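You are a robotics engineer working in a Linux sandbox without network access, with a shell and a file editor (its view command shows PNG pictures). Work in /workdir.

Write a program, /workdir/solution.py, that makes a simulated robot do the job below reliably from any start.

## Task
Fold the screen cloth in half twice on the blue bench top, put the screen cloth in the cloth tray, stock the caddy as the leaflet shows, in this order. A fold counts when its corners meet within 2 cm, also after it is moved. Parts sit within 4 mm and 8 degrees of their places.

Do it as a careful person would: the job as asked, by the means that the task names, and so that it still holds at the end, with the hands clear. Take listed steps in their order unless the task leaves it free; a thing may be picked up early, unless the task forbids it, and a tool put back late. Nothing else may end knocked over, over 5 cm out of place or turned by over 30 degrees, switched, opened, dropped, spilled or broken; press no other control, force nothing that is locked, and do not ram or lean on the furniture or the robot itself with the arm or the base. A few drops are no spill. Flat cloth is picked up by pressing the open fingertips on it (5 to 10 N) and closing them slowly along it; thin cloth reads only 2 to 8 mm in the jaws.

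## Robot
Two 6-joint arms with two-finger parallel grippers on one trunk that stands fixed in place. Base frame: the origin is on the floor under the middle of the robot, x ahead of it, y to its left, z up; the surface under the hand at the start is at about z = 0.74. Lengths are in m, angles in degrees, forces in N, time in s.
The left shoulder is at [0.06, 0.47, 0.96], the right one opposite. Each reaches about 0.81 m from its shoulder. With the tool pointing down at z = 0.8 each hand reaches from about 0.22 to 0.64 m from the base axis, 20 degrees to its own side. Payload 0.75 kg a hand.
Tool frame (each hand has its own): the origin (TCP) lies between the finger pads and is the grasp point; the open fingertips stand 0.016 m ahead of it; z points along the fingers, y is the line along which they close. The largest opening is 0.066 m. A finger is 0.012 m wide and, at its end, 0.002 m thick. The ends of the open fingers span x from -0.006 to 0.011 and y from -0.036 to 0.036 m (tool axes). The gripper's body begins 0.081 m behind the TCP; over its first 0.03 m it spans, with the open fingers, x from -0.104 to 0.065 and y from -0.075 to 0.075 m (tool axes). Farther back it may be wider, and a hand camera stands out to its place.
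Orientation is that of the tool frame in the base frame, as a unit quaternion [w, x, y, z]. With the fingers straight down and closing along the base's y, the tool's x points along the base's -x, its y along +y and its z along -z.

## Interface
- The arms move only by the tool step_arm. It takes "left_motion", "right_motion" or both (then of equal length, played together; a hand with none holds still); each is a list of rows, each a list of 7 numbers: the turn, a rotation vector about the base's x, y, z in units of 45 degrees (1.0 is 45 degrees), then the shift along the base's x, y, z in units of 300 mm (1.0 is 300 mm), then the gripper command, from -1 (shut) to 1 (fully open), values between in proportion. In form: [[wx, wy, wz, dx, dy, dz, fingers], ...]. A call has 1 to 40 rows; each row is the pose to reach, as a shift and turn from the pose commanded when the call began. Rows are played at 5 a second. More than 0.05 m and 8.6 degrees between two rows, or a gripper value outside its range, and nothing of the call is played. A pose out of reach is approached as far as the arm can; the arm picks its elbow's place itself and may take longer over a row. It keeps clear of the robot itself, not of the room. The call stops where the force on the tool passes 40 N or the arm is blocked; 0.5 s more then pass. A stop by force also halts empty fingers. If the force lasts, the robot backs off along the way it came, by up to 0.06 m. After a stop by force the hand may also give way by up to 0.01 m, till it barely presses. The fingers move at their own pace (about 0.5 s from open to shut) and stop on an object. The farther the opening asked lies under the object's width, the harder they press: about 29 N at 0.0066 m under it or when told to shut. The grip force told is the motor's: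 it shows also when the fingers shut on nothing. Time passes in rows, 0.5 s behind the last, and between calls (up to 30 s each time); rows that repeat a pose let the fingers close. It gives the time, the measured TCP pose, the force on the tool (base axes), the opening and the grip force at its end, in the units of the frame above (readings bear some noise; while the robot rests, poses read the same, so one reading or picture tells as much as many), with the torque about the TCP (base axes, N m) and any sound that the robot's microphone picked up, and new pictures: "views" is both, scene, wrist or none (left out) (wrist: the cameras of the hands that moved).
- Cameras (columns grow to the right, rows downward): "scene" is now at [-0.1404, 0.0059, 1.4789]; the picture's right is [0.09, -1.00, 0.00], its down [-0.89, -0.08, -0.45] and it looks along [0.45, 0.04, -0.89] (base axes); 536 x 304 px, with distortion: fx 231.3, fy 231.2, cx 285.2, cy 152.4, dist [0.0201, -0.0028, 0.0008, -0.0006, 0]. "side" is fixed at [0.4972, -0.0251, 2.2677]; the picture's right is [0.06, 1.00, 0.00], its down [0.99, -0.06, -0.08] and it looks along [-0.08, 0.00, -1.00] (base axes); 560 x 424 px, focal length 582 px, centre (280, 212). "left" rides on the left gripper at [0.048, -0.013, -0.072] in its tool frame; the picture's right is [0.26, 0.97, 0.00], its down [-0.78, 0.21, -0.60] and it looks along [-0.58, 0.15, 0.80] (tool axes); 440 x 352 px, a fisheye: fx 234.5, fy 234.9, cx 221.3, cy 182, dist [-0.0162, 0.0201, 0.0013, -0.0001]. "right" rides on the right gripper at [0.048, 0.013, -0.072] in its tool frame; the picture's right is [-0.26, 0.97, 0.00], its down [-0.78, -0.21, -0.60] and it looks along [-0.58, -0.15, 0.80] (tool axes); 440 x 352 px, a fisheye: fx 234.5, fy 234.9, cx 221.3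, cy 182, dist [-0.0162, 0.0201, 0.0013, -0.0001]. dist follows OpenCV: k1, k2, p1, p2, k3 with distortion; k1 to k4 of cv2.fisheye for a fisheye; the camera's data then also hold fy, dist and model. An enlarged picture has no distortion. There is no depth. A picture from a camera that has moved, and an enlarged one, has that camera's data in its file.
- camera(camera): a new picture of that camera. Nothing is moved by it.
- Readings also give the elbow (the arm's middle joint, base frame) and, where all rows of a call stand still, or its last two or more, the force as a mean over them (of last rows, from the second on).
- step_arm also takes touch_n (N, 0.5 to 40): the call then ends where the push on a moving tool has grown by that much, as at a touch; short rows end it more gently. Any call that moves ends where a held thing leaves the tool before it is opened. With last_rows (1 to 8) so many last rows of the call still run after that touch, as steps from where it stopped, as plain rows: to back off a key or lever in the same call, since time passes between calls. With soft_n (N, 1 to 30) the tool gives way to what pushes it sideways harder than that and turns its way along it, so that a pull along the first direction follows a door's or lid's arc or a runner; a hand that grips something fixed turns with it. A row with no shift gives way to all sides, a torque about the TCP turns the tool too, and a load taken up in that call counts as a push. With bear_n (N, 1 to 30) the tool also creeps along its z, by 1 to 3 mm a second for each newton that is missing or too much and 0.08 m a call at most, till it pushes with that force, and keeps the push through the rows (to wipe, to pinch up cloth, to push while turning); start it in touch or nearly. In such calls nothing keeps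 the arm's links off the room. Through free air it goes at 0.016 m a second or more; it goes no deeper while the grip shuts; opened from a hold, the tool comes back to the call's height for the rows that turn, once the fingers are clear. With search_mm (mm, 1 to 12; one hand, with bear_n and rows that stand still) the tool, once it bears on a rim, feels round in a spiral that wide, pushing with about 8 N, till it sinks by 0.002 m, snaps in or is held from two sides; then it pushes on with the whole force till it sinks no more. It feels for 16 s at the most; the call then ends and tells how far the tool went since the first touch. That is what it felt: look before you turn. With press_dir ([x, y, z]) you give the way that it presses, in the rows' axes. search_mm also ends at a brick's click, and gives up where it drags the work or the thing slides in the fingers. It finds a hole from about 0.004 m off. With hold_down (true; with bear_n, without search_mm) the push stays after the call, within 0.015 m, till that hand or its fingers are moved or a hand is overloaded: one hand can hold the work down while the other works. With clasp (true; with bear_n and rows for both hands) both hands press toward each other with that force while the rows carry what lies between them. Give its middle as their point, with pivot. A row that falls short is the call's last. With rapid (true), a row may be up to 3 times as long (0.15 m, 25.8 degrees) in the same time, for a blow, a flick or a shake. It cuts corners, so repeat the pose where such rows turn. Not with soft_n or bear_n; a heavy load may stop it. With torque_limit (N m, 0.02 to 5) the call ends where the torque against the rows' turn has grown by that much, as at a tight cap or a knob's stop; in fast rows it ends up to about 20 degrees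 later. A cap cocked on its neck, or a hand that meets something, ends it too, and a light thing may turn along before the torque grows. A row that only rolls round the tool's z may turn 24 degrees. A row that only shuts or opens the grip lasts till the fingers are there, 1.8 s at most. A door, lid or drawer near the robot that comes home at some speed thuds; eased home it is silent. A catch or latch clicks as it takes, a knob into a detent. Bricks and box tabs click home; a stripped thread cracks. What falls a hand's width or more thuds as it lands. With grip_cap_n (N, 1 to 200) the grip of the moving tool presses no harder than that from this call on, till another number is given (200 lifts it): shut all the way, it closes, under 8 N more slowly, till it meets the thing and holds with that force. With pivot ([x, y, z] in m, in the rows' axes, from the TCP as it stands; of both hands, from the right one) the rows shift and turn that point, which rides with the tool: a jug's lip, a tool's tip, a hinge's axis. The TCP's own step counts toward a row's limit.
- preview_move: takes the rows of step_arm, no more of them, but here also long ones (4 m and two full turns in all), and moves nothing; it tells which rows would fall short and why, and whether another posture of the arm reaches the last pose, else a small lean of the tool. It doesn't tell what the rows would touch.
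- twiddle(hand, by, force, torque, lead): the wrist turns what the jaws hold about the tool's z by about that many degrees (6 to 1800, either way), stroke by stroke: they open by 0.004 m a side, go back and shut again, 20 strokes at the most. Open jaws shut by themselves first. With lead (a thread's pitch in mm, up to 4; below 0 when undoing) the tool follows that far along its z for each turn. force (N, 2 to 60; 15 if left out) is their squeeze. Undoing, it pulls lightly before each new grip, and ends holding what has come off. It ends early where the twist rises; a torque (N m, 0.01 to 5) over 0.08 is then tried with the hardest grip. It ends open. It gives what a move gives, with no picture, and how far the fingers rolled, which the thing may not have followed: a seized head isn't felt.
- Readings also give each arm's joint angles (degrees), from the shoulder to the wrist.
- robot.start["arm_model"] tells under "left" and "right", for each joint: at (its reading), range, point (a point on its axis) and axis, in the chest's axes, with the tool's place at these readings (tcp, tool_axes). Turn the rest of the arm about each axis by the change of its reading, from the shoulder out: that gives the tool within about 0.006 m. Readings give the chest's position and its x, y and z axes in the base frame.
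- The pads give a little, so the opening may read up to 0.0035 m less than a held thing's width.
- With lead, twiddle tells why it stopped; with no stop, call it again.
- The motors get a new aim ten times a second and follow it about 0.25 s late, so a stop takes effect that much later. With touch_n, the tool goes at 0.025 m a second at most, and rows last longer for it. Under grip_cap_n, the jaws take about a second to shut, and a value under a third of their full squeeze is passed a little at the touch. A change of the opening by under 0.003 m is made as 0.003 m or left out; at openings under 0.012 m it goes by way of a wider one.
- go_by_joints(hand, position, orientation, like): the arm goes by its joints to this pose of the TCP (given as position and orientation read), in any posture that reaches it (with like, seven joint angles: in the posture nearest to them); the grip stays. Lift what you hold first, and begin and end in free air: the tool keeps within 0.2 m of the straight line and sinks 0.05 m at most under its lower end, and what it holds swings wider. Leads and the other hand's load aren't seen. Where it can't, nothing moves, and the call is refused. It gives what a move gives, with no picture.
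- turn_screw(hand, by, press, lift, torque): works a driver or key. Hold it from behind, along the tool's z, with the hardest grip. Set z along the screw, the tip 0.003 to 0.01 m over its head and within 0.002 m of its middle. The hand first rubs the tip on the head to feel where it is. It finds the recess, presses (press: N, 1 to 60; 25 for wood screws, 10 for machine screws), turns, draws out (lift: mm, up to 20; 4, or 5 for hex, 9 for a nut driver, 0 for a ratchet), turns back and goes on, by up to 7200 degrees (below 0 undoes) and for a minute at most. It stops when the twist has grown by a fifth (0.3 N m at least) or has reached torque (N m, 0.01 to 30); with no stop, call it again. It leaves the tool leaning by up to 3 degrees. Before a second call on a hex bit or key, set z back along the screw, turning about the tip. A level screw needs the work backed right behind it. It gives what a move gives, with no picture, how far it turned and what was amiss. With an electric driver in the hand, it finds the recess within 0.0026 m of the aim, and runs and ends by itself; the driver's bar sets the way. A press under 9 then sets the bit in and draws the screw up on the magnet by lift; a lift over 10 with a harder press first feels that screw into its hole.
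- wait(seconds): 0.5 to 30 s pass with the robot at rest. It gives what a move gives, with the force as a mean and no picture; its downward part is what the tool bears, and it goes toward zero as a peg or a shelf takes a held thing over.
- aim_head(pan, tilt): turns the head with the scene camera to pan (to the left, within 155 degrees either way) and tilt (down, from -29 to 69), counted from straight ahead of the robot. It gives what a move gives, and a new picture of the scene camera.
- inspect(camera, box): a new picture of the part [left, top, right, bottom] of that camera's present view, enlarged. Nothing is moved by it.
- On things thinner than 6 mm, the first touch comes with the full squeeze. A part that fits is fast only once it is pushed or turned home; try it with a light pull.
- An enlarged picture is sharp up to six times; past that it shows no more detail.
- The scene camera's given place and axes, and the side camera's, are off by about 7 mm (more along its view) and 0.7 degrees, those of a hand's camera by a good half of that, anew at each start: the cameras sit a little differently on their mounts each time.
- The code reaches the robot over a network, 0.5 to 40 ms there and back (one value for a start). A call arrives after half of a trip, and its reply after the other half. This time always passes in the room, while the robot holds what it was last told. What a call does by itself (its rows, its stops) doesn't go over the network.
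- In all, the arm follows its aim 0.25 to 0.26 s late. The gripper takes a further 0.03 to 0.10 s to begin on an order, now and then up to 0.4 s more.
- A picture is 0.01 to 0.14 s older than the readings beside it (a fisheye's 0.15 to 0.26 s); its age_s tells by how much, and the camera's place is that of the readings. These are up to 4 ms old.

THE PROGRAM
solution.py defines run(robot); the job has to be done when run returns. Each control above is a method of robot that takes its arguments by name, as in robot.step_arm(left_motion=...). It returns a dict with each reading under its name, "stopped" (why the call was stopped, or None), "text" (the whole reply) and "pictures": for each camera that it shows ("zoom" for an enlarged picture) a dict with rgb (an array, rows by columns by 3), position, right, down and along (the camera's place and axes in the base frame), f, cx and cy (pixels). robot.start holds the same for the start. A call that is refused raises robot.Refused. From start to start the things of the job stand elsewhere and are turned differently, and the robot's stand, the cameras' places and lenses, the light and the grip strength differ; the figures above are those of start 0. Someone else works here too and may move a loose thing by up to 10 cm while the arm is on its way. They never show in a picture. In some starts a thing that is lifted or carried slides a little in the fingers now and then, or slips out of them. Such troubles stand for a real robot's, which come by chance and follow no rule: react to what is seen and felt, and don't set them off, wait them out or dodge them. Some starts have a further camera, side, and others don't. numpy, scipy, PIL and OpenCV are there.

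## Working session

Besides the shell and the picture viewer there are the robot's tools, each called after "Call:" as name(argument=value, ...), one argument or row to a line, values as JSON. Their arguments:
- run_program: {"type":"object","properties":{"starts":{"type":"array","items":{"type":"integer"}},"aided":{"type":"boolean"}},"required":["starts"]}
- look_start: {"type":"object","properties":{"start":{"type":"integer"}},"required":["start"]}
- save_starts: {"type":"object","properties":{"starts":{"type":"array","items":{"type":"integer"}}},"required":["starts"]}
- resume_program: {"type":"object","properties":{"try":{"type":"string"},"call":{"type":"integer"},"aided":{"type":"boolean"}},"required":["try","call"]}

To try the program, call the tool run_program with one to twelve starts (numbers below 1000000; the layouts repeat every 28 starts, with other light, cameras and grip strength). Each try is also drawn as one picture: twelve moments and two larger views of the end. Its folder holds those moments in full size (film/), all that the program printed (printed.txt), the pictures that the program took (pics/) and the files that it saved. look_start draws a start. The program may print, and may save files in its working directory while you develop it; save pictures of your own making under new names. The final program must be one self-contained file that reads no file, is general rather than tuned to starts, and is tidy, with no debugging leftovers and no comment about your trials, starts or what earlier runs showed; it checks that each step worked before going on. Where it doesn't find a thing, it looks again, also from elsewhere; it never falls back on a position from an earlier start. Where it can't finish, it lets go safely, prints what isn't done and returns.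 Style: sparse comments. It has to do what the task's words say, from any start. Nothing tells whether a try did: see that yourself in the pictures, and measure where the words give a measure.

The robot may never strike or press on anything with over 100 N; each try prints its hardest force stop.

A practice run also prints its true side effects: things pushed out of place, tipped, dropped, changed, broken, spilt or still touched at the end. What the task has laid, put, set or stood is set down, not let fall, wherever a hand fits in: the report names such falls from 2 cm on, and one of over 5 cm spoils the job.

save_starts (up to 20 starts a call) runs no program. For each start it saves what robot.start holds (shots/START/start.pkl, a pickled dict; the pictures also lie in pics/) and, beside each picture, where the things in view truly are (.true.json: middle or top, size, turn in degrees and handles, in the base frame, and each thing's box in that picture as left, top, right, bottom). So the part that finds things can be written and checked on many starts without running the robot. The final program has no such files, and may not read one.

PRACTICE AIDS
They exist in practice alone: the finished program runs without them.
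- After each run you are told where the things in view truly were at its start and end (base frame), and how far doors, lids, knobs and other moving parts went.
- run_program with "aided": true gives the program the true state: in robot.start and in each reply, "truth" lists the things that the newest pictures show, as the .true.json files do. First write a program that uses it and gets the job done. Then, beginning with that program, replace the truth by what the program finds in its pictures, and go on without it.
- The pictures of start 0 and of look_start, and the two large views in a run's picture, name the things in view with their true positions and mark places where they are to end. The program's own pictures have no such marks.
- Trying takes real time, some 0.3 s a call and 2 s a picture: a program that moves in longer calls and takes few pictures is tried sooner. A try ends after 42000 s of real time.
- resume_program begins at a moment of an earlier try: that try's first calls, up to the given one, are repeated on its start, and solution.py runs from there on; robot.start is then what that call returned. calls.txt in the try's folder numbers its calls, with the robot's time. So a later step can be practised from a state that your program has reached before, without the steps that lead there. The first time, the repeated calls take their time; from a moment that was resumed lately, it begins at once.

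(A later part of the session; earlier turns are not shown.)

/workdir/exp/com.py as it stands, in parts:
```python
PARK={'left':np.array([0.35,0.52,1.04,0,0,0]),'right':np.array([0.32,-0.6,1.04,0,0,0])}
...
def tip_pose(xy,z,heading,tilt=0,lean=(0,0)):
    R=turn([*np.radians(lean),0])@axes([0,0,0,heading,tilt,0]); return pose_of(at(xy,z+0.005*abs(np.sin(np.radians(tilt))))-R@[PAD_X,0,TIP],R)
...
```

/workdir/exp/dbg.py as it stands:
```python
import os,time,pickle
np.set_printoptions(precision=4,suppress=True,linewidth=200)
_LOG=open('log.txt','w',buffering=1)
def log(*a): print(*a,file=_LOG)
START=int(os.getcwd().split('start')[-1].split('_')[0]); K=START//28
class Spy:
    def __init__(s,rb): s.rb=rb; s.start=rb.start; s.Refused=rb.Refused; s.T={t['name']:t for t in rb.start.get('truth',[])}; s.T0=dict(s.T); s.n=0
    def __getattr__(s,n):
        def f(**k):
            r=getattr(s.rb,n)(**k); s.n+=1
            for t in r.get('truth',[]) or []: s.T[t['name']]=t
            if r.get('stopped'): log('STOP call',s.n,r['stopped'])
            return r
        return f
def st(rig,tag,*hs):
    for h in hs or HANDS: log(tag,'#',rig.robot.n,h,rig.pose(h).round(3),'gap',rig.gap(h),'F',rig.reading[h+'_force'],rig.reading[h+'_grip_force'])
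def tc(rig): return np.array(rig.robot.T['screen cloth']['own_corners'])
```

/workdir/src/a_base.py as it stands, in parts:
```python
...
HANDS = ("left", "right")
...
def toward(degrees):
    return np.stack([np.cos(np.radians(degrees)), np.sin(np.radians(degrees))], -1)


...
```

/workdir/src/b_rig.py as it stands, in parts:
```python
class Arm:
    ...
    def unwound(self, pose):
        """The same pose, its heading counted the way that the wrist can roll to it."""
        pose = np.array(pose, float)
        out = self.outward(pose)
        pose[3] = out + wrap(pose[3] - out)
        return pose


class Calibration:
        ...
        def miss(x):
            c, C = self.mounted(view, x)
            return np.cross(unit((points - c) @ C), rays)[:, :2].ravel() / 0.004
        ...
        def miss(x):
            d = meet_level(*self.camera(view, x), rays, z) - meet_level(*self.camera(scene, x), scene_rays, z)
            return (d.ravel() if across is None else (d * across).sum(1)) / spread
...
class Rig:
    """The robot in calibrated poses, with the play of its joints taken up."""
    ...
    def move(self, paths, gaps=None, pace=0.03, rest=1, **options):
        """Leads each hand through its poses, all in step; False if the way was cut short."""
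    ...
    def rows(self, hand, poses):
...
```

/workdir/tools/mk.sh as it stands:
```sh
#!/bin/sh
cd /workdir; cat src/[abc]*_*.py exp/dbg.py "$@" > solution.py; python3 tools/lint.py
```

Call:
run_program(
  starts=[22,50,78,106,134,162],
  aided=true,
)

```text
start 22: the program ran to its end; ended at 194 s after 141 calls; force stops 0; side effects: none; picture: runs/013_start22/film.png
truly, at the start (base frame, m): screen cloth middle [0.412, 0.011, 0.741], its own corners [[0.261, 0.159, 0.741], [0.263, -0.139, 0.741], [0.562, -0.132, 0.742], [0.558, 0.157, 0.741]], 99% lying open; blue bench top top [0.585, -0.025, 0.74], turned -90.0 degrees; cloth tray inside top [0.435, 0.31, 0.744], turned -90.0 degrees; cleaning caddy middle [0.577, -0.285, 0.754], turned -97.0 degrees; solvent bottle middle [0.511, -0.472, 0.793], turned 170.0 degrees; screen spray middle [0.366, -0.189, 0.794], turned -3.0 degrees; finger cot tube middle [0.316, -0.332, 0.775], turned 171.0 degrees; air blower middle [0.382, -0.337, 0.794], turned 148.0 degrees; swab tube middle [0.463, -0.348, 0.783], turned 85.0 degrees; lens brush middle [0.312, -0.475, 0.78], turned 7.0 degrees; inspection torch middle [0.297, -0.263, 0.782], turned -175.0 degrees; sticker tub middle [0.367, -0.267, 0.769], turned 161.0 degrees; cloth tray middle [0.435, 0.31, 0.752], turned -90.0 degrees
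truly, at the end (base frame, m): screen cloth middle [0.373, 0.022, 0.745], its own corners [[0.313, 0.182, 0.741], [0.262, -0.091, 0.741], [0.448, -0.137, 0.742], [0.462, 0.152, 0.741]], 57% lying open; blue bench top top [0.585, -0.025, 0.74], turned -90.0 degrees; cloth tray inside top [0.435, 0.31, 0.744], turned -90.0 degrees; cleaning caddy middle [0.577, -0.285, 0.754], turned -97.0 degrees; solvent bottle middle [0.511, -0.472, 0.793], turned 170.0 degrees; screen spray middle [0.366, -0.189, 0.794], turned -3.0 degrees; finger cot tube middle [0.316, -0.332, 0.775], turned 171.0 degrees; air blower middle [0.382, -0.337, 0.794], turned 148.0 degrees; swab tube middle [0.463, -0.348, 0.783], turned 85.0 degrees; lens brush middle [0.312, -0.475, 0.78], turned 7.0 degrees; inspection torch middle [0.297, -0.263, 0.782], turned -175.0 degrees; sticker tub middle [0.367, -0.267, 0.769], turned 161.0 degrees; cloth tray middle [0.435, 0.31, 0.752], turned -90.0 degrees
575.3729472160339

start 50: the program ran to its end; ended at 183 s after 131 calls; force stops 0; side effects: none; picture: runs/013_start50/film.png
truly, at the start (base frame, m): screen cloth middle [0.412, 0.011, 0.741], its own corners [[0.261, 0.159, 0.741], [0.263, -0.139, 0.741], [0.562, -0.132, 0.742], [0.558, 0.157, 0.741]], 99% lying open; blue bench top top [0.585, -0.025, 0.74], turned -90.0 degrees; cloth tray inside top [0.435, 0.31, 0.744], turned -90.0 degrees; cleaning caddy middle [0.577, -0.285, 0.754], turned -97.0 degrees; solvent bottle middle [0.511, -0.472, 0.793], turned 170.0 degrees; screen spray middle [0.366, -0.189, 0.794], turned -3.0 degrees; finger cot tube middle [0.316, -0.332, 0.775], turned 171.0 degrees; air blower middle [0.382, -0.337, 0.794], turned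 148.0 degrees; swab tube middle [0.463, -0.348, 0.783], turned 85.0 degrees; lens brush middle [0.312, -0.475, 0.78], turned 7.0 degrees; inspection torch middle [0.297, -0.263, 0.782], turned -175.0 degrees; sticker tub middle [0.367, -0.267, 0.769], turned 161.0 degrees; cloth tray middle [0.435, 0.31, 0.752], turned -90.0 degrees; leaflet middle [0.811, -0.232, 0.873], turned -87.0 degrees
truly, at the end (base frame, m): screen cloth middle [0.392, 0.017, 0.745], its own corners [[0.286, 0.163, 0.741], [0.309, -0.128, 0.741], [0.445, -0.134, 0.742], [0.483, 0.137, 0.741]], 54% lying open; blue bench top top [0.585, -0.025, 0.74], turned -90.0 degrees; cloth tray inside top [0.435, 0.31, 0.744], turned -90.0 degrees; cleaning caddy middle [0.577, -0.285, 0.754], turned -97.0 degrees; solvent bottle middle [0.511, -0.472, 0.793], turned 170.0 degrees; screen spray middle [0.366, -0.189, 0.794], turned -3.0 degrees; finger cot tube middle [0.316, -0.332, 0.775], turned 171.0 degrees; air blower middle [0.382, -0.337, 0.794], turned 148.0 degrees; swab tube middle [0.463, -0.348, 0.783], turned 85.0 degrees; lens brush middle [0.312, -0.475, 0.78], turned 7.0 degrees; inspection torch middle [0.297, -0.263, 0.782], turned -175.0 degrees; sticker tub middle [0.367, -0.267, 0.769], turned 161.0 degrees; cloth tray middle [0.435, 0.31, 0.752], turned -90.0 degrees
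557.647946357727

start 78: the program ran to its end; ended at 186 s after 137 calls; force stops 0; side effects: none; picture: runs/013_start78/film.png
truly, at the start (base frame, m): screen cloth middle [0.412, 0.011, 0.741], its own corners [[0.261, 0.159, 0.741], [0.263, -0.139, 0.741], [0.562, -0.132, 0.742], [0.558, 0.157, 0.741]], 99% lying open; blue bench top top [0.585, -0.025, 0.74], turned -90.0 degrees; cloth tray inside top [0.435, 0.31, 0.744], turned -90.0 degrees; cleaning caddy middle [0.577, -0.285, 0.754], turned -97.0 degrees; solvent bottle middle [0.511, -0.472, 0.793], turned 170.0 degrees; screen spray middle [0.366, -0.189, 0.794], turned -3.0 degrees; finger cot tube middle [0.316, -0.332, 0.775], turned 171.0 degrees; air blower middle [0.382, -0.337, 0.794], turned 148.0 degrees; swab tube middle [0.463, -0.348, 0.783], turned 85.0 degrees; lens brush middle [0.312, -0.475, 0.78], turned 7.0 degrees; inspection torch middle [0.297, -0.263, 0.782], turned -175.0 degrees; sticker tub middle [0.367, -0.267, 0.769], turned 161.0 degrees; cloth tray middle [0.435, 0.31, 0.752], turned -90.0 degrees
truly, at the end (base frame, m): screen cloth middle [0.398, 0.023, 0.746], its own corners [[0.311, 0.173, 0.741], [0.281, -0.113, 0.741], [0.515, -0.109, 0.742], [0.504, 0.156, 0.741]], 67% lying open; blue bench top top [0.585, -0.025, 0.74], turned -90.0 degrees; cloth tray inside top [0.435, 0.31, 0.744], turned -90.0 degrees; cleaning caddy middle [0.577, -0.285, 0.754], turned -97.0 degrees; solvent bottle middle [0.511, -0.472, 0.793], turned 170.0 degrees; screen spray middle [0.366, -0.189, 0.794], turned -3.0 degrees; finger cot tube middle [0.316, -0.332, 0.775], turned 171.0 degrees; air blower middle [0.382, -0.337, 0.794], turned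 148.0 degrees; swab tube middle [0.463, -0.348, 0.783], turned 85.0 degrees; lens brush middle [0.312, -0.475, 0.78], turned 7.0 degrees; inspection torch middle [0.297, -0.263, 0.782], turned -175.0 degrees; sticker tub middle [0.367, -0.267, 0.769], turned 161.0 degrees; cloth tray middle [0.435, 0.31, 0.752], turned -90.0 degrees; leaflet middle [0.811, -0.232, 0.873], turned -87.0 degrees
574.7821416854858

start 106: the program ran to its end; ended at 195 s after 141 calls; force stops 0; side effects: none; picture: runs/013_start106/film.png
truly, at the start (base frame, m): screen cloth middle [0.412, 0.011, 0.741], its own corners [[0.261, 0.159, 0.741], [0.263, -0.139, 0.741], [0.562, -0.132, 0.742], [0.558, 0.157, 0.741]], 99% lying open; blue bench top top [0.585, -0.025, 0.74], turned -90.0 degrees; cloth tray inside top [0.435, 0.31, 0.744], turned -90.0 degrees; cleaning caddy middle [0.577, -0.285, 0.754], turned -97.0 degrees; solvent bottle middle [0.511, -0.472, 0.793], turned 170.0 degrees; screen spray middle [0.366, -0.189, 0.794], turned -3.0 degrees; finger cot tube middle [0.316, -0.332, 0.775], turned 171.0 degrees; air blower middle [0.382, -0.336, 0.794], turned 148.0 degrees; swab tube middle [0.463, -0.348, 0.783], turned 85.0 degrees; lens brush middle [0.313, -0.475, 0.78], turned 7.0 degrees; inspection torch middle [0.297, -0.263, 0.782], turned -175.0 degrees; sticker tub middle [0.367, -0.267, 0.769], turned 161.0 degrees; cloth tray middle [0.435, 0.31, 0.752], turned -90.0 degrees
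truly, at the end (base frame, m): screen cloth middle [0.427, -0.002, 0.747], its own corners [[0.328, 0.133, 0.741], [0.379, -0.154, 0.741], [0.482, -0.155, 0.741], [0.512, 0.135, 0.741]], 50% lying open; blue bench top top [0.585, -0.025, 0.74], turned -90.0 degrees; cloth tray inside top [0.435, 0.31, 0.744], turned -90.0 degrees; cleaning caddy middle [0.577, -0.285, 0.754], turned -97.0 degrees; solvent bottle middle [0.511, -0.472, 0.793], turned 170.0 degrees; screen spray middle [0.366, -0.189, 0.794], turned -3.0 degrees; finger cot tube middle [0.316, -0.332, 0.775], turned 171.0 degrees; air blower middle [0.382, -0.336, 0.794], turned 148.0 degrees; swab tube middle [0.463, -0.348, 0.783], turned 85.0 degrees; lens brush middle [0.313, -0.475, 0.78], turned 7.0 degrees; inspection torch middle [0.297, -0.263, 0.782], turned -175.0 degrees; sticker tub middle [0.367, -0.267, 0.769], turned 161.0 degrees; cloth tray middle [0.435, 0.31, 0.752], turned -90.0 degrees; leaflet middle [0.811, -0.232, 0.873], turned -87.0 degrees; pack of surface wipes middle [0.855, 0.175, 0.766], turned -93.0 degrees
558.3376488685608

start 134: the program ran to its end; ended at 180 s after 140 calls; force stops 0; side effects: none; picture: runs/013_start134/film.png
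truly, at the start (base frame, m): screen cloth middle [0.412, 0.011, 0.741], its own corners [[0.261, 0.159, 0.741], [0.263, -0.139, 0.741], [0.562, -0.132, 0.742], [0.558, 0.157, 0.741]], 99% lying open; blue bench top top [0.585, -0.025, 0.74], turned -90.0 degrees; cloth tray inside top [0.435, 0.31, 0.744], turned -90.0 degrees; cleaning caddy middle [0.577, -0.285, 0.754], turned -97.0 degrees; solvent bottle middle [0.511, -0.472, 0.793], turned 170.0 degrees; screen spray middle [0.366, -0.189, 0.794], turned -3.0 degrees; finger cot tube middle [0.316, -0.332, 0.775], turned 171.0 degrees; air blower middle [0.382, -0.336, 0.794], turned 148.0 degrees; swab tube middle [0.463, -0.348, 0.783], turned 85.0 degrees; lens brush middle [0.313, -0.475, 0.78], turned 7.0 degrees; inspection torch middle [0.297, -0.263, 0.782], turned -175.0 degrees; sticker tub middle [0.367, -0.267, 0.769], turned 161.0 degrees; cloth tray middle [0.435, 0.31, 0.752], turned -90.0 degrees
truly, at the end (base frame, m): screen cloth middle [0.363, 0.014, 0.745], its own corners [[0.332, 0.16, 0.741], [0.263, -0.105, 0.741], [0.415, -0.137, 0.742], [0.469, 0.143, 0.741]], 46% lying open; blue bench top top [0.585, -0.025, 0.74], turned -90.0 degrees; cloth tray inside top [0.435, 0.31, 0.744], turned -90.0 degrees; cleaning caddy middle [0.577, -0.285, 0.754], turned -97.0 degrees; solvent bottle middle [0.511, -0.472, 0.793], turned 170.0 degrees; screen spray middle [0.366, -0.189, 0.794], turned -3.0 degrees; finger cot tube middle [0.316, -0.332, 0.775], turned 171.0 degrees; air blower middle [0.382, -0.336, 0.794], turned 148.0 degrees; swab tube middle [0.463, -0.348, 0.783], turned 85.0 degrees; lens brush middle [0.313, -0.475, 0.78], turned 7.0 degrees; inspection torch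 middle [0.297, -0.263, 0.782], turned -175.0 degrees; sticker tub middle [0.367, -0.267, 0.769], turned 161.0 degrees; cloth tray middle [0.435, 0.31, 0.752], turned -90.0 degrees
548.2137169837952

start 162: the program ran to its end; ended at 197 s after 139 calls; force stops 0; side effects: none; picture: runs/013_start162/film.png
truly, at the start (base frame, m): screen cloth middle [0.412, 0.011, 0.741], its own corners [[0.261, 0.159, 0.741], [0.263, -0.139, 0.741], [0.562, -0.132, 0.742], [0.558, 0.157, 0.741]], 99% lying open; blue bench top top [0.585, -0.025, 0.74], turned -90.0 degrees; cloth tray inside top [0.435, 0.31, 0.744], turned -90.0 degrees; cleaning caddy middle [0.577, -0.285, 0.754], turned -97.0 degrees; solvent bottle middle [0.511, -0.472, 0.793], turned 170.0 degrees; screen spray middle [0.366, -0.189, 0.794], turned -3.0 degrees; finger cot tube middle [0.316, -0.332, 0.775], turned 171.0 degrees; air blower middle [0.382, -0.337, 0.794], turned 148.0 degrees; swab tube middle [0.463, -0.348, 0.783], turned 85.0 degrees; lens brush middle [0.312, -0.475, 0.78], turned 7.0 degrees; inspection torch middle [0.297, -0.263, 0.782], turned -175.0 degrees; sticker tub middle [0.367, -0.267, 0.769], turned 161.0 degrees; cloth tray middle [0.435, 0.31, 0.752], turned -90.0 degrees
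truly, at the end (base frame, m): screen cloth middle [0.382, 0.02, 0.745], its own corners [[0.305, 0.168, 0.741], [0.271, -0.113, 0.741], [0.494, -0.116, 0.742], [0.454, 0.174, 0.741]], 63% lying open; blue bench top top [0.585, -0.025, 0.74], turned -90.0 degrees; cloth tray inside top [0.435, 0.31, 0.744], turned -90.0 degrees; cleaning caddy middle [0.577, -0.285, 0.754], turned -97.0 degrees; solvent bottle middle [0.511, -0.472, 0.793], turned 170.0 degrees; screen spray middle [0.366, -0.189, 0.794], turned -3.0 degrees; finger cot tube middle [0.316, -0.332, 0.775], turned 171.0 degrees; air blower middle [0.382, -0.337, 0.794], turned 148.0 degrees; swab tube middle [0.463, -0.348, 0.783], turned 85.0 degrees; lens brush middle [0.312, -0.475, 0.78], turned 7.0 degrees; inspection torch middle [0.297, -0.263, 0.782], turned -175.0 degrees; sticker tub middle [0.367, -0.267, 0.769], turned 161.0 degrees; cloth tray middle [0.435, 0.31, 0.752], turned -90.0 degrees; leaflet middle [0.811, -0.232, 0.873], turned -87.0 degrees
553.9153883457184
```

```bash
cd /workdir && grep "^R " runs/013_*/log.txt | sed 's/runs.013_start//; s/.log.txt:R//; s/  */ /g' | cut -c1-130; grep -h STOP runs/013_*/log.txt | cut -c1-100; sed -n 6,26p runs/013_start134/log.txt | sed 's/  */ /g'
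```

```text
106 left gap 0.05 d 0.006 rows 1 cap 20 tl 0 dx -1 z 1.2 roll 0.3 Fz 14.6 g 0.0027 0.0027 f 9.8 9.7 mv [ 18. -18.]
106 right gap 0.05 d 0.006 rows 1 cap 20 tl 0 dx -1 z -0.4 roll -0.6 Fz 16.2 g 0.0041 0.0029 f 6.5 4.2 mv [ 28. -14.]
106 left gap 0.04 d 0.003 rows 1 cap 7 tl 15 dx 4 z 1.8 roll 0.7 Fz 11.2 g 0.0029 0.0027 f 6.8 6.2 mv [ 9. -1.]
106 right gap 0.04 d 0.003 rows 1 cap 7 tl 0 dx -0 z -0.5 roll -0.5 Fz 11.9 g 0.0029 0.0027 f 6.9 5.9 mv [16. -0.]
106 left gap 0.04 d 0.006 rows 6 cap 200 tl 0 dx 1 z 1.9 roll 0.4 Fz 2.6 g 0.0025 0.0023 f 12.6 19.4 mv [-4. 1.]
106 right gap 0.04 d 0.006 rows 6 cap 200 tl 0 dx -2 z -0.2 roll -0.1 Fz 3.8 g 0.0095 0.0029 f 9.3 8.3 mv [17. -7.]
106 left gap 0.04 d 0.003 rows 6 cap 200 tl 0 dx 1 z 1.7 roll 0.0 Fz 10.6 g 0.0079 0.0025 f 5.8 20.7 mv [15. 5.]
106 right gap 0.04 d 0.003 rows 6 cap 200 tl 0 dx 2 z 1.0 roll -0.5 Fz 6.4 g 0.0074 0.007 f 9.8 10.1 mv [ 9. -11.]
106 left gap 0.06 d 0.003 rows 1 cap 7 tl 0 dx -2 z 1.6 roll 0.1 Fz 9.3 g 0.0124 0.0047 f 5.1 6.7 mv [ 22. -27.]
106 right gap 0.06 d 0.003 rows 1 cap 7 tl 0 dx -1 z -0.5 roll -0.1 Fz 13.3 g 0.0158 0.0086 f 5.7 9.5 mv [ 22. -26.]
106 left gap 0.06 d 0.006 rows 6 cap 200 tl 0 dx -2 z 1.3 roll 0.3 Fz 17.2 g 0.0085 0.0079 f 14.8 13.8 mv [ 19. -29.]
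106 right gap 0.06 d 0.006 rows 6 cap 200 tl 0 dx 1 z -0.6 roll -0.0 Fz 12.9 g 0.0081 0.0074 f 14.6 12.4 mv [ 28. -23.]
106 left gap 0.04 d 0.006 rows 6 cap 200 tl 0 dx 6 z 3.6 roll 0.7 Fz 1.7 g 0.0187 0.0025 f 1.7 6.3 mv [10. -1.]
106 right gap 0.04 d 0.006 rows 6 cap 200 tl 0 dx 3 z 1.1 roll -0.3 Fz 1.0 g 0.0207 0.0043 f 0.1 13.2 mv [22. -7.]
134 left gap 0.06 d 0.006 rows 1 cap 20 tl 15 dx -1 z 0.4 roll 0.4 Fz 17.7 g 0.0032 0.0031 f 20.6 20.1 mv [ 38. -29.]
134 right gap 0.06 d 0.006 rows 1 cap 20 tl 0 dx 1 z -0.1 roll 0.1 Fz 19.3 g 0.0104 0.0031 f 18.3 20.0 mv [ 30. -43.]
134 left gap 0.05 d 0.006 rows 6 cap 200 tl 25 dx 2 z 1.3 roll 0.1 Fz 1.4 g 0.0175 0.0027 f 0.1 33.3 mv [ 20. -15.]
134 right gap 0.05 d 0.006 rows 6 cap 200 tl 0 dx -0 z 0.3 roll -0.5 Fz 2.7 g 0.0169 0.0031 f 0.2 32.9 mv [ 17. -17.]
134 left gap 0.06 d 0.003 rows 1 cap 20 tl 25 dx -2 z 0.7 roll 0.4 Fz 15.9 g 0.0034 0.0034 f 20.5 20.4 mv [ 30. -23.]
134 right gap 0.06 d 0.003 rows 1 cap 20 tl 0 dx -0 z 2.0 roll -0.0 Fz 8.5 g 0.0034 0.0034 f 20.2 19.9 mv [ 9. -22.]
134 left gap 0.05 d 0.006 rows 1 cap 7 tl 15 dx 0 z 1.1 roll 0.3 Fz 9.9 g 0.0104 0.0032 f 6.0 7.6 mv [ 38. -41.]
134 right gap 0.05 d 0.006 rows 1 cap 7 tl 0 dx -2 z 1.5 roll -0.2 Fz 14.1 g 0.0128 0.0032 f 6.2 7.9 mv [ 15. -19.]
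134 left gap 0.04 d 0.003 rows 6 cap 200 tl 15 dx 2 z 1.4 roll 0.1 Fz 2.4 g 0.0137 0.0083 f 0.0 16.8 mv [19. -0.]
134 right gap 0.04 d 0.003 rows 6 cap 200 tl 0 dx 1 z 1.7 roll -0.4 Fz 2.8 g 0.013 0.0027 f 0.1 33.3 mv [ 7. -16.]
134 left gap 0.04 d 0.006 rows 1 cap 7 tl 15 dx -1 z 1.4 roll 0.1 Fz 15.6 g 0.0124 0.0038 f 4.5 9.3 mv [15. 2.]
134 right gap 0.04 d 0.006 rows 1 cap 7 tl 0 dx -6 z 1.1 roll 0.5 Fz 22.8 g 0.0211 0.0 f 4.8 26.1 mv [ 2. -15.]
134 left gap 0.04 d 0.003 rows 6 cap 20 tl 0 dx 1 z 2.5 roll 0.4 Fz 10.6 g 0.011 0.0099 f 17.7 18.9 mv [ 3. -1.]
134 right gap 0.04 d 0.003 rows 6 cap 20 tl 0 dx 1 z 1.6 roll 0.2 Fz 8.3 g 0.0031 0.0031 f 20.8 20.9 mv [ 0. -23.]
162 left gap 0.05 d 0.003 rows 6 cap 20 tl 0 dx 1 z 1.9 roll 0.0 Fz 11.6 g 0.0023 0.0023 f 20.7 20.8 mv [ 20. -15.]
162 right gap 0.05 d 0.003 rows 6 cap 20 tl 0 dx 1 z 2.8 roll -0.4 Fz 13.1 g 0.0023 0.0023 f 20.5 20.5 mv [ 21. -17.]
162 left gap 0.04 d 0.006 rows 1 cap 7 tl 25 dx -2 z 2.1 roll -0.4 Fz 8.7 g 0.0032 0.0027 f 5.9 4.5 mv [-1. 1.]
162 right gap 0.04 d 0.006 rows 1 cap 7 tl 0 dx 1 z 2.3 roll 0.1 Fz 11.1 g 0.0139 0.0 f 5.9 25.9 mv [12. 0.]
162 left gap 0.06 d 0.003 rows 1 cap 7 tl 15 dx -1 z 2.2 roll -0.4 Fz 6.4 g 0.0038 0.0027 f 3.9 7.4 mv [ 15. -10.]
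162 right gap 0.06 d 0.003 rows 1 cap 7 tl 0 dx -2 z 2.7 roll -0.1 Fz 9.6 g 0.0086 0.0084 f 8.3 7.2 mv [ 5. -15.]
162 left gap 0.06 d 0.003 rows 1 cap 200 tl 0 dx 1 z 1.8 roll 0.0 Fz 12.1 g 0.0027 0.0027 f 8.8 8.0 mv [-0. -1.]
162 right gap 0.06 d 0.003 rows 1 cap 200 tl 0 dx -2 z 3.4 roll 0.1 Fz 12.7 g 0.0025 0.0025 f 32.5 32.4 mv [ 25. -10.]
162 left gap 0.05 d 0.006 rows 1 cap 20 tl 15 dx -0 z 2.0 roll 0.3 Fz 12.0 g 0.0076 0.0025 f 20.7 20.5 mv [ 0. -5.]
162 right gap 0.05 d 0.006 rows 1 cap 20 tl 0 dx -4 z 3.6 roll 0.1 Fz 6.6 g 0.0027 0.0027 f 18.6 18.7 mv [15. 5.]
162 left gap 0.06 d 0.003 rows 1 cap 20 tl 25 dx 2 z 2.3 roll 0.4 Fz 9.5 g 0.0027 0.0027 f 18.3 18.0 mv [ 1. -21.]
162 right gap 0.06 d 0.003 rows 1 cap 20 tl 0 dx 1 z 2.6 roll 0.1 Fz 9.3 g 0.0025 0.0025 f 19.6 20.1 mv [ 0. -27.]
162 left gap 0.04 d 0.003 rows 1 cap 7 tl 25 dx -3 z 2.1 roll -0.3 Fz 14.6 g 0.0088 0.0059 f 6.4 8.6 mv [ 15. -18.]
162 right gap 0.04 d 0.003 rows 1 cap 7 tl 0 dx 0 z 3.4 roll -0.3 Fz 6.4 g 0.0107 0.0105 f 8.0 7.5 mv [7. 1.]
22 left gap 0.06 d 0.003 rows 1 cap 7 tl 0 dx -0 z 1.1 roll 0.3 Fz 11.5 g 0.0042 0.0036 f 6.0 5.1 mv [ 29. -29.]
22 right gap 0.06 d 0.003 rows 1 cap 7 tl 0 dx -1 z 4.5 roll 0.3 Fz 13.3 g 0.0174 0.0 f 4.5 0.7 mv [ 23. -23.]
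22 left gap 0.06 d 0.003 rows 6 cap 200 tl 15 dx 2 z 1.2 roll 0.4 Fz 9.1 g 0.0025 0.0025 f 29.6 30.7 mv [ 17. -22.]
22 right gap 0.06 d 0.003 rows 6 cap 200 tl 0 dx -1 z 5.8 roll -0.1 Fz 17.4 g 0.0104 0.0045 f 27.9 9.7 mv [ 26. -22.]
22 left gap 0.04 d 0.003 rows 1 cap 200 tl 25 dx -1 z 1.6 roll 0.1 Fz 10.9 g 0.0022 0.0022 f 29.8 30.3 mv [ 0. -23.]
22 right gap 0.04 d 0.003 rows 1 cap 200 tl 0 dx 1 z 6.2 roll 0.2 Fz 9.9 g 0.0039 0.0036 f 30.3 30.0 mv [2. 1.]
22 left gap 0.04 d 0.006 rows 6 cap 200 tl 25 dx -5 z 2.3 roll -1.2 Fz 12.9 g 0.0028 0.0028 f 30.4 29.7 mv [ -8. -29.]
22 right gap 0.04 d 0.006 rows 6 cap 200 tl 0 dx 3 z 6.3 roll -0.0 Fz 15.4 g 0.0081 0.0039 f 29.9 30.1 mv [-3. 7.]
22 left gap 0.04 d 0.003 rows 6 cap 200 tl 15 dx -1 z 1.5 roll 0.1 Fz 3.5 g 0.0193 0.0025 f 0.0 30.2 mv [2. 1.]
22 right gap 0.04 d 0.003 rows 6 cap 200 tl 0 dx 2 z 4.7 roll -0.3 Fz 2.4 g 0.0196 0.0034 f 0.1 30.7 mv [9. 0.]
22 left gap 0.04 d 0.006 rows 1 cap 20 tl 0 dx 4 z 3.0 roll -0.1 Fz 13.0 g 0.0098 0.0036 f 18.6 18.2 mv [10. -9.]
22 right gap 0.04 d 0.006 rows 1 cap 20 tl 0 dx -5 z 5.7 roll 0.4 Fz 17.3 g 0.0025 0.0025 f 17.8 18.0 mv [ -2. -11.]
22 left gap 0.05 d 0.003 rows 6 cap 20 tl 0 dx 1 z 3.6 roll 0.2 Fz 8.6 g 0.0059 0.0039 f 12.9 16.6 mv [ 17. -17.]
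22 right gap 0.05 d 0.003 rows 6 cap 20 tl 0 dx -0 z 6.5 roll -0.1 Fz 12.5 g 0.0073 0.0022 f 21.0 18.4 mv [14. -9.]
50 left gap 0.06 d 0.006 rows 1 cap 7 tl 25 dx -3 z 2.0 roll -0.4 Fz 18.8 g 0.042 0.0076 f 4.5 0.0 mv [ 8. -14.]
50 right gap 0.06 d 0.006 rows 1 cap 7 tl 0 dx -2 z 3.1 roll -0.1 Fz 18.2 g 0.0444 0.011 f 3.9 0.1 mv [ 7. -10.]
50 left gap 0.06 d 0.006 rows 6 cap 200 tl 25 dx -1 z 2.1 roll -0.2 Fz 13.1 g 0.0078 0.0032 f 16.9 6.1 mv [ 14. -22.]
50 right gap 0.06 d 0.006 rows 6 cap 200 tl 0 dx -1 z 3.1 roll 0.2 Fz 19.8 g 0.0032 0.0032 f 22.7 23.1 mv [ 30. -33.]
50 left gap 0.06 d 0.003 rows 6 cap 200 tl 15 dx 2 z 2.3 roll 0.1 Fz 9.0 g 0.004 0.004 f 23.0 22.8 mv [ 28. -21.]
50 right gap 0.06 d 0.003 rows 6 cap 200 tl 0 dx 0 z 3.2 roll -0.2 Fz 9.9 g 0.0044 0.004 f 7.0 6.0 mv [ 25. -44.]
50 left gap 0.06 d 0.003 rows 6 cap 20 tl 15 dx 0 z 3.1 roll 0.2 Fz 7.8 g 0.005 0.0048 f 23.0 21.8 mv [ 20. -22.]
50 right gap 0.06 d 0.003 rows 6 cap 20 tl 0 dx 1 z 5.8 roll 0.1 Fz 11.9 g 0.0036 0.0036 f 20.1 19.7 mv [ 7. -12.]
50 left gap 0.04 d 0.003 rows 1 cap 7 tl 0 dx 6 z 3.1 roll 1.1 Fz 10.8 g 0.0068 0.003 f 6.4 7.9 mv [35. -8.]
50 right gap 0.04 d 0.003 rows 1 cap 7 tl 0 dx 5 z 5.8 roll -0.6 Fz 9.0 g 0.0118 0.0024 f 6.3 8.0 mv [-3. -5.]
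50 left gap 0.06 d 0.006 rows 1 cap 7 tl 15 dx 2 z 2.2 roll 0.7 Fz 12.7 g 0.0126 0.0042 f 5.7 8.3 mv [ 10. -21.]
50 right gap 0.06 d 0.006 rows 1 cap 7 tl 0 dx 2 z 4.6 roll -0.0 Fz 8.9 g 0.0086 0.0028 f 9.9 7.1 mv [ 12. -10.]
50 left gap 0.04 d 0.003 rows 1 cap 7 tl 0 dx 6 z 3.5 roll 1.0 Fz 10.5 g 0.0086 0.004 f 6.7 7.8 mv [8. 2.]
50 right gap 0.04 d 0.003 rows 1 cap 7 tl 0 dx 3 z 4.2 roll 0.1 Fz 7.3 g 0.0 0.0 f 7.7 8.6 mv [-15. -5.]
78 left gap 0.06 d 0.003 rows 1 cap 200 tl 25 dx -3 z 2.7 roll 0.1 Fz 18.3 g 0.0028 0.0027 f 32.9 33.1 mv [ 27. -32.]
78 right gap 0.06 d 0.003 rows 1 cap 200 tl 0 dx -1 z 2.9 roll 0.0 Fz 16.2 g 0.0029 0.0027 f 11.5 10.0 mv [ 27. -14.]
78 left gap 0.04 d 0.006 rows 1 cap 200 tl 25 dx 0 z 3.3 roll 0.1 Fz 15.1 g 0.0045 0.002 f 5.4 32.6 mv [1. 2.]
78 right gap 0.04 d 0.006 rows 1 cap 200 tl 0 dx -1 z 2.6 roll 0.2 Fz 14.4 g 0.0025 0.0024 f 10.0 9.4 mv [18. 0.]
78 left gap 0.04 d 0.003 rows 1 cap 20 tl 15 dx 2 z 3.4 roll 0.5 Fz 14.3 g 0.0024 0.0024 f 20.9 20.0 mv [ 2. -17.]
78 right gap 0.04 d 0.003 rows 1 cap 20 tl 0 dx -1 z 2.7 roll -0.1 Fz 12.3 g 0.0022 0.0022 f 20.3 20.6 mv [17. 1.]
78 left gap 0.05 d 0.003 rows 1 cap 200 tl 0 dx 2 z 3.1 roll 0.2 Fz 9.6 g 0.007 0.0028 f 18.7 4.9 mv [ 17. -15.]
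78 right gap 0.05 d 0.003 rows 1 cap 200 tl 0 dx 0 z 2.6 roll -0.2 Fz 10.7 g 0.0039 0.002 f 5.2 33.2 mv [15. 1.]
78 left gap 0.05 d 0.006 rows 1 cap 20 tl 25 dx -1 z 3.2 roll 0.7 Fz 14.8 g 0.0024 0.0022 f 20.7 19.7 mv [-1. 5.]
78 right gap 0.05 d 0.006 rows 1 cap 20 tl 0 dx -3 z 2.7 roll 0.7 Fz 13.7 g 0.002 0.002 f 20.6 20.0 mv [13. -4.]
78 left gap 0.05 d 0.006 rows 6 cap 20 tl 0 dx -1 z 3.3 roll -0.1 Fz 1.6 g 0.0258 0.0066 f 0.1 21.4 mv [-2. -1.]
78 right gap 0.05 d 0.006 rows 6 cap 20 tl 0 dx -1 z 2.9 roll -0.2 Fz 0.7 g 0.0259 0.0 f 0.0 26.2 mv [13. -1.]
78 left gap 0.06 d 0.006 rows 1 cap 200 tl 25 dx -4 z 3.2 roll -0.5 Fz 7.6 g 0.0029 0.0029 f 33.2 32.6 mv [ -2. -30.]
78 right gap 0.06 d 0.006 rows 1 cap 200 tl 0 dx -3 z 3.4 roll -0.2 Fz 16.0 g 0.0027 0.0025 f 33.2 33.4 mv [ 30. -13.]
STOP call 58 stopped in row 5 (left hand): the held thing left the tool; the commanded pose is now t
STOP call 129 stopped in row 3 (left hand): the held thing left the tool; the commanded pose is now 
STOP call 36 stopped in row 4 (right hand): the held thing left the tool; the commanded pose is now 
STOP call 93 stopped in row 4 (right hand): the held thing left the tool; the commanded pose is now 
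STOP call 118 stopped in row 4 (right hand): the held thing left the tool; the commanded pose is now
STOP call 42 stopped in row 4 (right hand): the held thing left the tool; the commanded pose is now 
STOP call 19 stopped in row 5 (right hand): the held thing left the tool; the commanded pose is now 
STOP call 92 stopped in row 3 (left hand): the held thing left the tool; the commanded pose is now t
STOP call 19 stopped in row 4 (right hand): the held thing left the tool; the commanded pose is now 
STOP call 110 stopped in row 3 (left hand): the held thing left the tool; the commanded pose is now 
 press left [ 0. 0.0002 0.0014 -0.0215 0.2138 0.1494] -0.0004 [-5.1, 1.9, 7.3] [-0.11, -0.2, 0.05]
 press right [ 0.0001 0.001 0.0002 0.1755 -0.039 0.1766] 0.0026 [-12.8, -12.9, 17.0] [-0.23, 0.41, 0.01]
 press left [ 0.0005 -0.0004 0.0009 0.0846 0.0349 -0.024 ] 0.0021 [-7.0, 7.6, 13.5] [0.16, 0.66, -0.15]
 press right [ 0.0012 0.0011 0.0001 0.1747 0.2014 -0.0696] 0.0055 [0.3, 0.6, 22.7] [-0.4, 1.09, 0.12]
 press left [ 0.0008 -0.0006 0.0007 0.1571 0.1279 0.0478] 0.0049 [3.7, 0.5, 18.4] [0.45, 0.95, -0.32]
 press right [ 0.0012 0.0011 0.0003 0.1754 0.359 -0.5565] 0.0087 [2.0, 0.6, 25.8] [-0.53, 1.27, 0.16]
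 press left [ 0.0008 -0.0007 0.0006 0.1571 0.1277 0.0479] 0.0078 [1.0, 2.6, 22.2] [0.4, 1.01, -0.23]
 press right [ 0.001 0.0009 0.0003 0.013 0.2796 -0.4737] 0.009 [-11.9, -11.7, 20.0] [0.04, 0.42, 0.17]
 press right [ 0.001 0.0007 0.0001 -0.1505 0.3632 -0.0701] 0.0091 [-10.5, -9.7, 18.3] [-0.02, 0.24, 0.06]
bear # 18 left [ 0.412 0.141 0.759 -89.257 15.128 0.048] gap 0.0605 F [0.6, 2.6, 21.4] 1.7
bear # 18 right [ 0.414 -0.113 0.757 90.435 0.363 -0.07 ] gap 0.0603 F [-10.5, -9.7, 18.3] 0.6
shut # 19 left [ 0.41 0.138 0.759 -89.39 15.626 0.39 ] gap 0.0032 F [-9.6, 4.4, 17.7] 20.6
shut # 19 right [ 0.414 -0.11 0.757 90.111 0.365 0.095] gap 0.0104 F [-2.4, -0.2, 19.3] 18.3
R left gap 0.06 d 0.006 rows 1 cap 20 tl 15 dx -1 z 0.4 roll 0.4 Fz 17.7 g 0.0032 0.0031 f 20.6 20.1 mv [ 38. -29.]
R right gap 0.06 d 0.006 rows 1 cap 20 tl 0 dx 1 z -0.1 roll 0.1 Fz 19.3 g 0.0104 0.0031 f 18.3 20.0 mv [ 30. -43.]
 press left [ 0.0005 -0.0002 0.0019 -0.2835 0.4746 0.2609] -0.0001 [-8.4, 7.7, 6.0] [0.19, 0.28, -0.12]
 press right [ 0.0002 -0.0015 0.0065 -0.148 0.2013 -0.2298] 0.0013 [-7.7, -8.6, 4.5] [-0.16, 0.26, -0.11]
 press left [ 0.0013 -0.0009 0.0013 0.0487 0.6357 0.2153] 0.0023 [-11.2, 7.3, 8.4] [0.02, 0.06, -0.03]
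 press right [ 0.0011 -0.0002 0.0051 0.177 0.0405 -0.0671] 0.0029 [-10.3, -12.1, 7.1] [0.11, -0.24, -0.01]
 press left [ 0.0008 -0.0013 0.0036 -0.2114 0.3071 0.2644] 0.0003 [-8.2, 5.4, 5.2] [0.09, 0.28, -0.24]
 press right [ 0.0005 0.0007 0.0033 -0.3652 0.3653 -0.3854] 0.0 [-6.7, -6.3, 3.6] [-0.16, 0.25, -0.05]
```

```bash
cd /workdir
cat > exp/e9.py <<'EOF'
def preview(rig,paths):
    m={h+'_motion':rig.rows(h,[rig.arms[h].unwound(p) for p in ps])[0] for h,ps in paths.items()}
    return rig.robot.preview_move(**m)
def run(robot):
    rig=Rig(Spy(robot)); rig.move(PARK,{h:0.06 for h in HANDS},pace=0.04)
    def both(c,a,d,z,tl,tr,fl,fr):
        e=toward(a)
        return {'left':tip_pose(c+e*d/2,z,a+(0 if fl else 180),-tl if fl else tl),'right':tip_pose(c-e*d/2,z,a+(180 if fr else 0),-tr if fr else tr)}
    c=np.array([0.4,0.05]); first=True
    for a,tl,tr,fl,fr in [[(90,0,0,1,1),(90,10,10,1,1),(90,20,20,1,1),(90,30,30,1,1),(90,0,30,1,1),(90,0,45,1,1),(90,45,0,1,1)],
                       [(90,20,20,0,0),(90,30,30,0,0),(90,20,20,0,1),(90,20,20,1,0),(90,0,0,0,0)],
                       [(45,20,20,1,1),(45,30,30,1,1),(0,0,0,0,0),(0,20,20,1,1),(0,30,30,1,1),(0,20,20,0,0)],
                       [(135,20,20,1,1),(135,10,10,1,1),(160,20,20,1,1),(160,0,0,0,0),(180,20,20,1,1)]][K]:
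        P=both(c,a,0.32,0.92,tl,tr,fl,fr); rig.move(P,pace=0.04)
        ds=np.arange(0.32,0.05,-0.01); Q=[both(c,a,d,0.92,tl,tr,fl,fr) for d in ds]
        r=preview(rig,{h:[q[h] for q in Q] for h in HANDS})
        log((a,tl,tr,fl,fr),[round(rig.miss(h,rig.arms[h].unwound(P[h])),3) for h in HANDS],r['text'][:420])
        if first: log({k:v for k,v in r.items() if k!='text'}); first=False
EOF
tools/mk.sh exp/com.py exp/e9.py
```

```text
(no output)
```

Call:
run_program(
  starts=[22,50,78,106],
)

```text
start 22: the program ran to its end; ended at 18 s after 15 calls; force stops 0; side effects: none; picture: runs/014_start22/film.png
truly, at the start (base frame, m): screen cloth middle [0.412, 0.011, 0.741], its own corners [[0.261, 0.159, 0.741], [0.263, -0.139, 0.741], [0.562, -0.132, 0.742], [0.558, 0.157, 0.741]], 99% lying open; blue bench top top [0.585, -0.025, 0.74], turned -90.0 degrees; cloth tray inside top [0.435, 0.31, 0.744], turned -90.0 degrees; cleaning caddy middle [0.577, -0.285, 0.754], turned -97.0 degrees; solvent bottle middle [0.511, -0.472, 0.793], turned 170.0 degrees; screen spray middle [0.366, -0.189, 0.794], turned -3.0 degrees; finger cot tube middle [0.316, -0.332, 0.775], turned 171.0 degrees; air blower middle [0.382, -0.337, 0.794], turned 148.0 degrees; swab tube middle [0.463, -0.348, 0.783], turned 85.0 degrees; lens brush middle [0.312, -0.475, 0.78], turned 7.0 degrees; inspection torch middle [0.297, -0.263, 0.782], turned -175.0 degrees; sticker tub middle [0.367, -0.267, 0.769], turned 161.0 degrees; cloth tray middle [0.435, 0.31, 0.752], turned -90.0 degrees
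truly, at the end (base frame, m): screen cloth middle [0.412, 0.011, 0.741], its own corners [[0.261, 0.159, 0.741], [0.263, -0.139, 0.741], [0.562, -0.132, 0.742], [0.558, 0.157, 0.741]], 99% lying open; blue bench top top [0.585, -0.025, 0.74], turned -90.0 degrees; cloth tray inside top [0.435, 0.31, 0.744], turned -90.0 degrees; cleaning caddy middle [0.577, -0.285, 0.754], turned -97.0 degrees; solvent bottle middle [0.511, -0.472, 0.793], turned 170.0 degrees; screen spray middle [0.366, -0.189, 0.794], turned -3.0 degrees; finger cot tube middle [0.316, -0.332, 0.775], turned 171.0 degrees; air blower middle [0.382, -0.337, 0.794], turned 148.0 degrees; swab tube middle [0.463, -0.348, 0.783], turned 85.0 degrees; lens brush middle [0.312, -0.475, 0.78], turned 7.0 degrees; inspection torch middle [0.297, -0.263, 0.782], turned -175.0 degrees; sticker tub middle [0.367, -0.267, 0.769], turned 161.0 degrees; cloth tray middle [0.435, 0.31, 0.752], turned -90.0 degrees; leaflet middle [0.811, -0.232, 0.873], turned -87.0 degrees

start 50: the program ran to its end; ended at 32 s after 11 calls; force stops 0; side effects: none; picture: runs/014_start50/film.png
truly, at the start (base frame, m): screen cloth middle [0.412, 0.011, 0.741], its own corners [[0.261, 0.159, 0.741], [0.263, -0.139, 0.741], [0.562, -0.132, 0.742], [0.558, 0.157, 0.741]], 99% lying open; blue bench top top [0.585, -0.025, 0.74], turned -90.0 degrees; cloth tray inside top [0.435, 0.31, 0.744], turned -90.0 degrees; cleaning caddy middle [0.577, -0.285, 0.754], turned -97.0 degrees; solvent bottle middle [0.511, -0.472, 0.793], turned 170.0 degrees; screen spray middle [0.366, -0.189, 0.794], turned -3.0 degrees; finger cot tube middle [0.316, -0.332, 0.775], turned 171.0 degrees; air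 blower middle [0.382, -0.337, 0.794], turned 148.0 degrees; swab tube middle [0.463, -0.348, 0.783], turned 85.0 degrees; lens brush middle [0.312, -0.475, 0.78], turned 7.0 degrees; inspection torch middle [0.297, -0.263, 0.782], turned -175.0 degrees; sticker tub middle [0.367, -0.267, 0.769], turned 161.0 degrees; cloth tray middle [0.435, 0.31, 0.752], turned -90.0 degrees; leaflet middle [0.811, -0.232, 0.873], turned -87.0 degrees
truly, at the end (base frame, m): screen cloth middle [0.412, 0.011, 0.741], its own corners [[0.261, 0.159, 0.741], [0.263, -0.139, 0.741], [0.562, -0.132, 0.742], [0.558, 0.157, 0.741]], 99% lying open; blue bench top top [0.585, -0.025, 0.74], turned -90.0 degrees; cloth tray inside top [0.435, 0.31, 0.744], turned -90.0 degrees; cleaning caddy middle [0.577, -0.285, 0.754], turned -97.0 degrees; solvent bottle middle [0.511, -0.472, 0.793], turned 170.0 degrees; screen spray middle [0.366, -0.189, 0.794], turned -3.0 degrees; finger cot tube middle [0.316, -0.332, 0.775], turned 171.0 degrees; air blower middle [0.382, -0.337, 0.794], turned 148.0 degrees; swab tube middle [0.463, -0.348, 0.783], turned 85.0 degrees; lens brush middle [0.312, -0.475, 0.78], turned 7.0 degrees; inspection torch middle [0.297, -0.263, 0.782], turned -175.0 degrees; sticker tub middle [0.367, -0.267, 0.769], turned 161.0 degrees; cloth tray middle [0.435, 0.31, 0.752], turned -90.0 degrees; leaflet middle [0.811, -0.232, 0.873], turned -87.0 degrees

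start 78: the program ran to its end; ended at 38 s after 15 calls; force stops 0; side effects: none; picture: runs/014_start78/film.png
truly, at the start (base frame, m): screen cloth middle [0.412, 0.011, 0.741], its own corners [[0.261, 0.159, 0.741], [0.263, -0.139, 0.741], [0.562, -0.132, 0.742], [0.558, 0.157, 0.741]], 99% lying open; blue bench top top [0.585, -0.025, 0.74], turned -90.0 degrees; cloth tray inside top [0.435, 0.31, 0.744], turned -90.0 degrees; cleaning caddy middle [0.577, -0.285, 0.754], turned -97.0 degrees; solvent bottle middle [0.511, -0.472, 0.793], turned 170.0 degrees; screen spray middle [0.366, -0.189, 0.794], turned -3.0 degrees; finger cot tube middle [0.316, -0.332, 0.775], turned 171.0 degrees; air blower middle [0.382, -0.337, 0.794], turned 148.0 degrees; swab tube middle [0.463, -0.348, 0.783], turned 85.0 degrees; lens brush middle [0.312, -0.475, 0.78], turned 7.0 degrees; inspection torch middle [0.297, -0.263, 0.782], turned -175.0 degrees; sticker tub middle [0.367, -0.267, 0.769], turned 161.0 degrees; cloth tray middle [0.435, 0.31, 0.752], turned -90.0 degrees
truly, at the end (base frame, m): screen cloth middle [0.412, 0.011, 0.741], its own corners [[0.261, 0.159, 0.741], [0.263, -0.139, 0.741], [0.562, -0.132, 0.742], [0.558, 0.157, 0.741]], 99% lying open; blue bench top top [0.585, -0.025, 0.74], turned -90.0 degrees; cloth tray inside top [0.435, 0.31, 0.744], turned -90.0 degrees; cleaning caddy middle [0.577, -0.285, 0.754], turned -97.0 degrees; solvent bottle middle [0.511, -0.472, 0.793], turned 170.0 degrees; screen spray middle [0.366, -0.189, 0.794], turned -3.0 degrees; finger cot tube middle [0.316, -0.332, 0.775], turned 171.0 degrees; air blower middle [0.382, -0.337, 0.794], turned 148.0 degrees; swab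 tube middle [0.463, -0.348, 0.783], turned 85.0 degrees; lens brush middle [0.312, -0.475, 0.78], turned 7.0 degrees; inspection torch middle [0.297, -0.263, 0.782], turned -175.0 degrees; sticker tub middle [0.367, -0.267, 0.769], turned 161.0 degrees; cloth tray middle [0.435, 0.31, 0.752], turned -90.0 degrees; pack of surface wipes middle [0.855, 0.175, 0.766], turned -93.0 degrees

start 106: the program ran to its end; ended at 24 s after 12 calls; force stops 0; side effects: none; picture: runs/014_start106/film.png
truly, at the start (base frame, m): screen cloth middle [0.412, 0.011, 0.741], its own corners [[0.261, 0.159, 0.741], [0.263, -0.139, 0.741], [0.562, -0.132, 0.742], [0.558, 0.157, 0.741]], 99% lying open; blue bench top top [0.585, -0.025, 0.74], turned -90.0 degrees; cloth tray inside top [0.435, 0.31, 0.744], turned -90.0 degrees; cleaning caddy middle [0.577, -0.285, 0.754], turned -97.0 degrees; solvent bottle middle [0.511, -0.472, 0.793], turned 170.0 degrees; screen spray middle [0.366, -0.189, 0.794], turned -3.0 degrees; finger cot tube middle [0.316, -0.332, 0.775], turned 171.0 degrees; air blower middle [0.382, -0.336, 0.794], turned 148.0 degrees; swab tube middle [0.463, -0.348, 0.783], turned 85.0 degrees; lens brush middle [0.313, -0.475, 0.78], turned 7.0 degrees; inspection torch middle [0.297, -0.263, 0.782], turned -175.0 degrees; sticker tub middle [0.367, -0.267, 0.769], turned 161.0 degrees; cloth tray middle [0.435, 0.31, 0.752], turned -90.0 degrees
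truly, at the end (base frame, m): screen cloth middle [0.412, 0.011, 0.741], its own corners [[0.261, 0.159, 0.741], [0.263, -0.139, 0.741], [0.562, -0.132, 0.742], [0.558, 0.157, 0.741]], 99% lying open; blue bench top top [0.585, -0.025, 0.74], turned -90.0 degrees; cloth tray inside top [0.435, 0.31, 0.744], turned -90.0 degrees; cleaning caddy middle [0.577, -0.285, 0.754], turned -97.0 degrees; solvent bottle middle [0.511, -0.472, 0.793], turned 170.0 degrees; screen spray middle [0.366, -0.189, 0.794], turned -3.0 degrees; finger cot tube middle [0.316, -0.332, 0.775], turned 171.0 degrees; air blower middle [0.382, -0.336, 0.794], turned 148.0 degrees; swab tube middle [0.463, -0.348, 0.783], turned 85.0 degrees; lens brush middle [0.313, -0.475, 0.78], turned 7.0 degrees; inspection torch middle [0.297, -0.263, 0.782], turned -175.0 degrees; sticker tub middle [0.367, -0.267, 0.769], turned 161.0 degrees; cloth tray middle [0.435, 0.31, 0.752], turned -90.0 degrees; leaflet middle [0.811, -0.232, 0.873], turned -87.0 degrees
```

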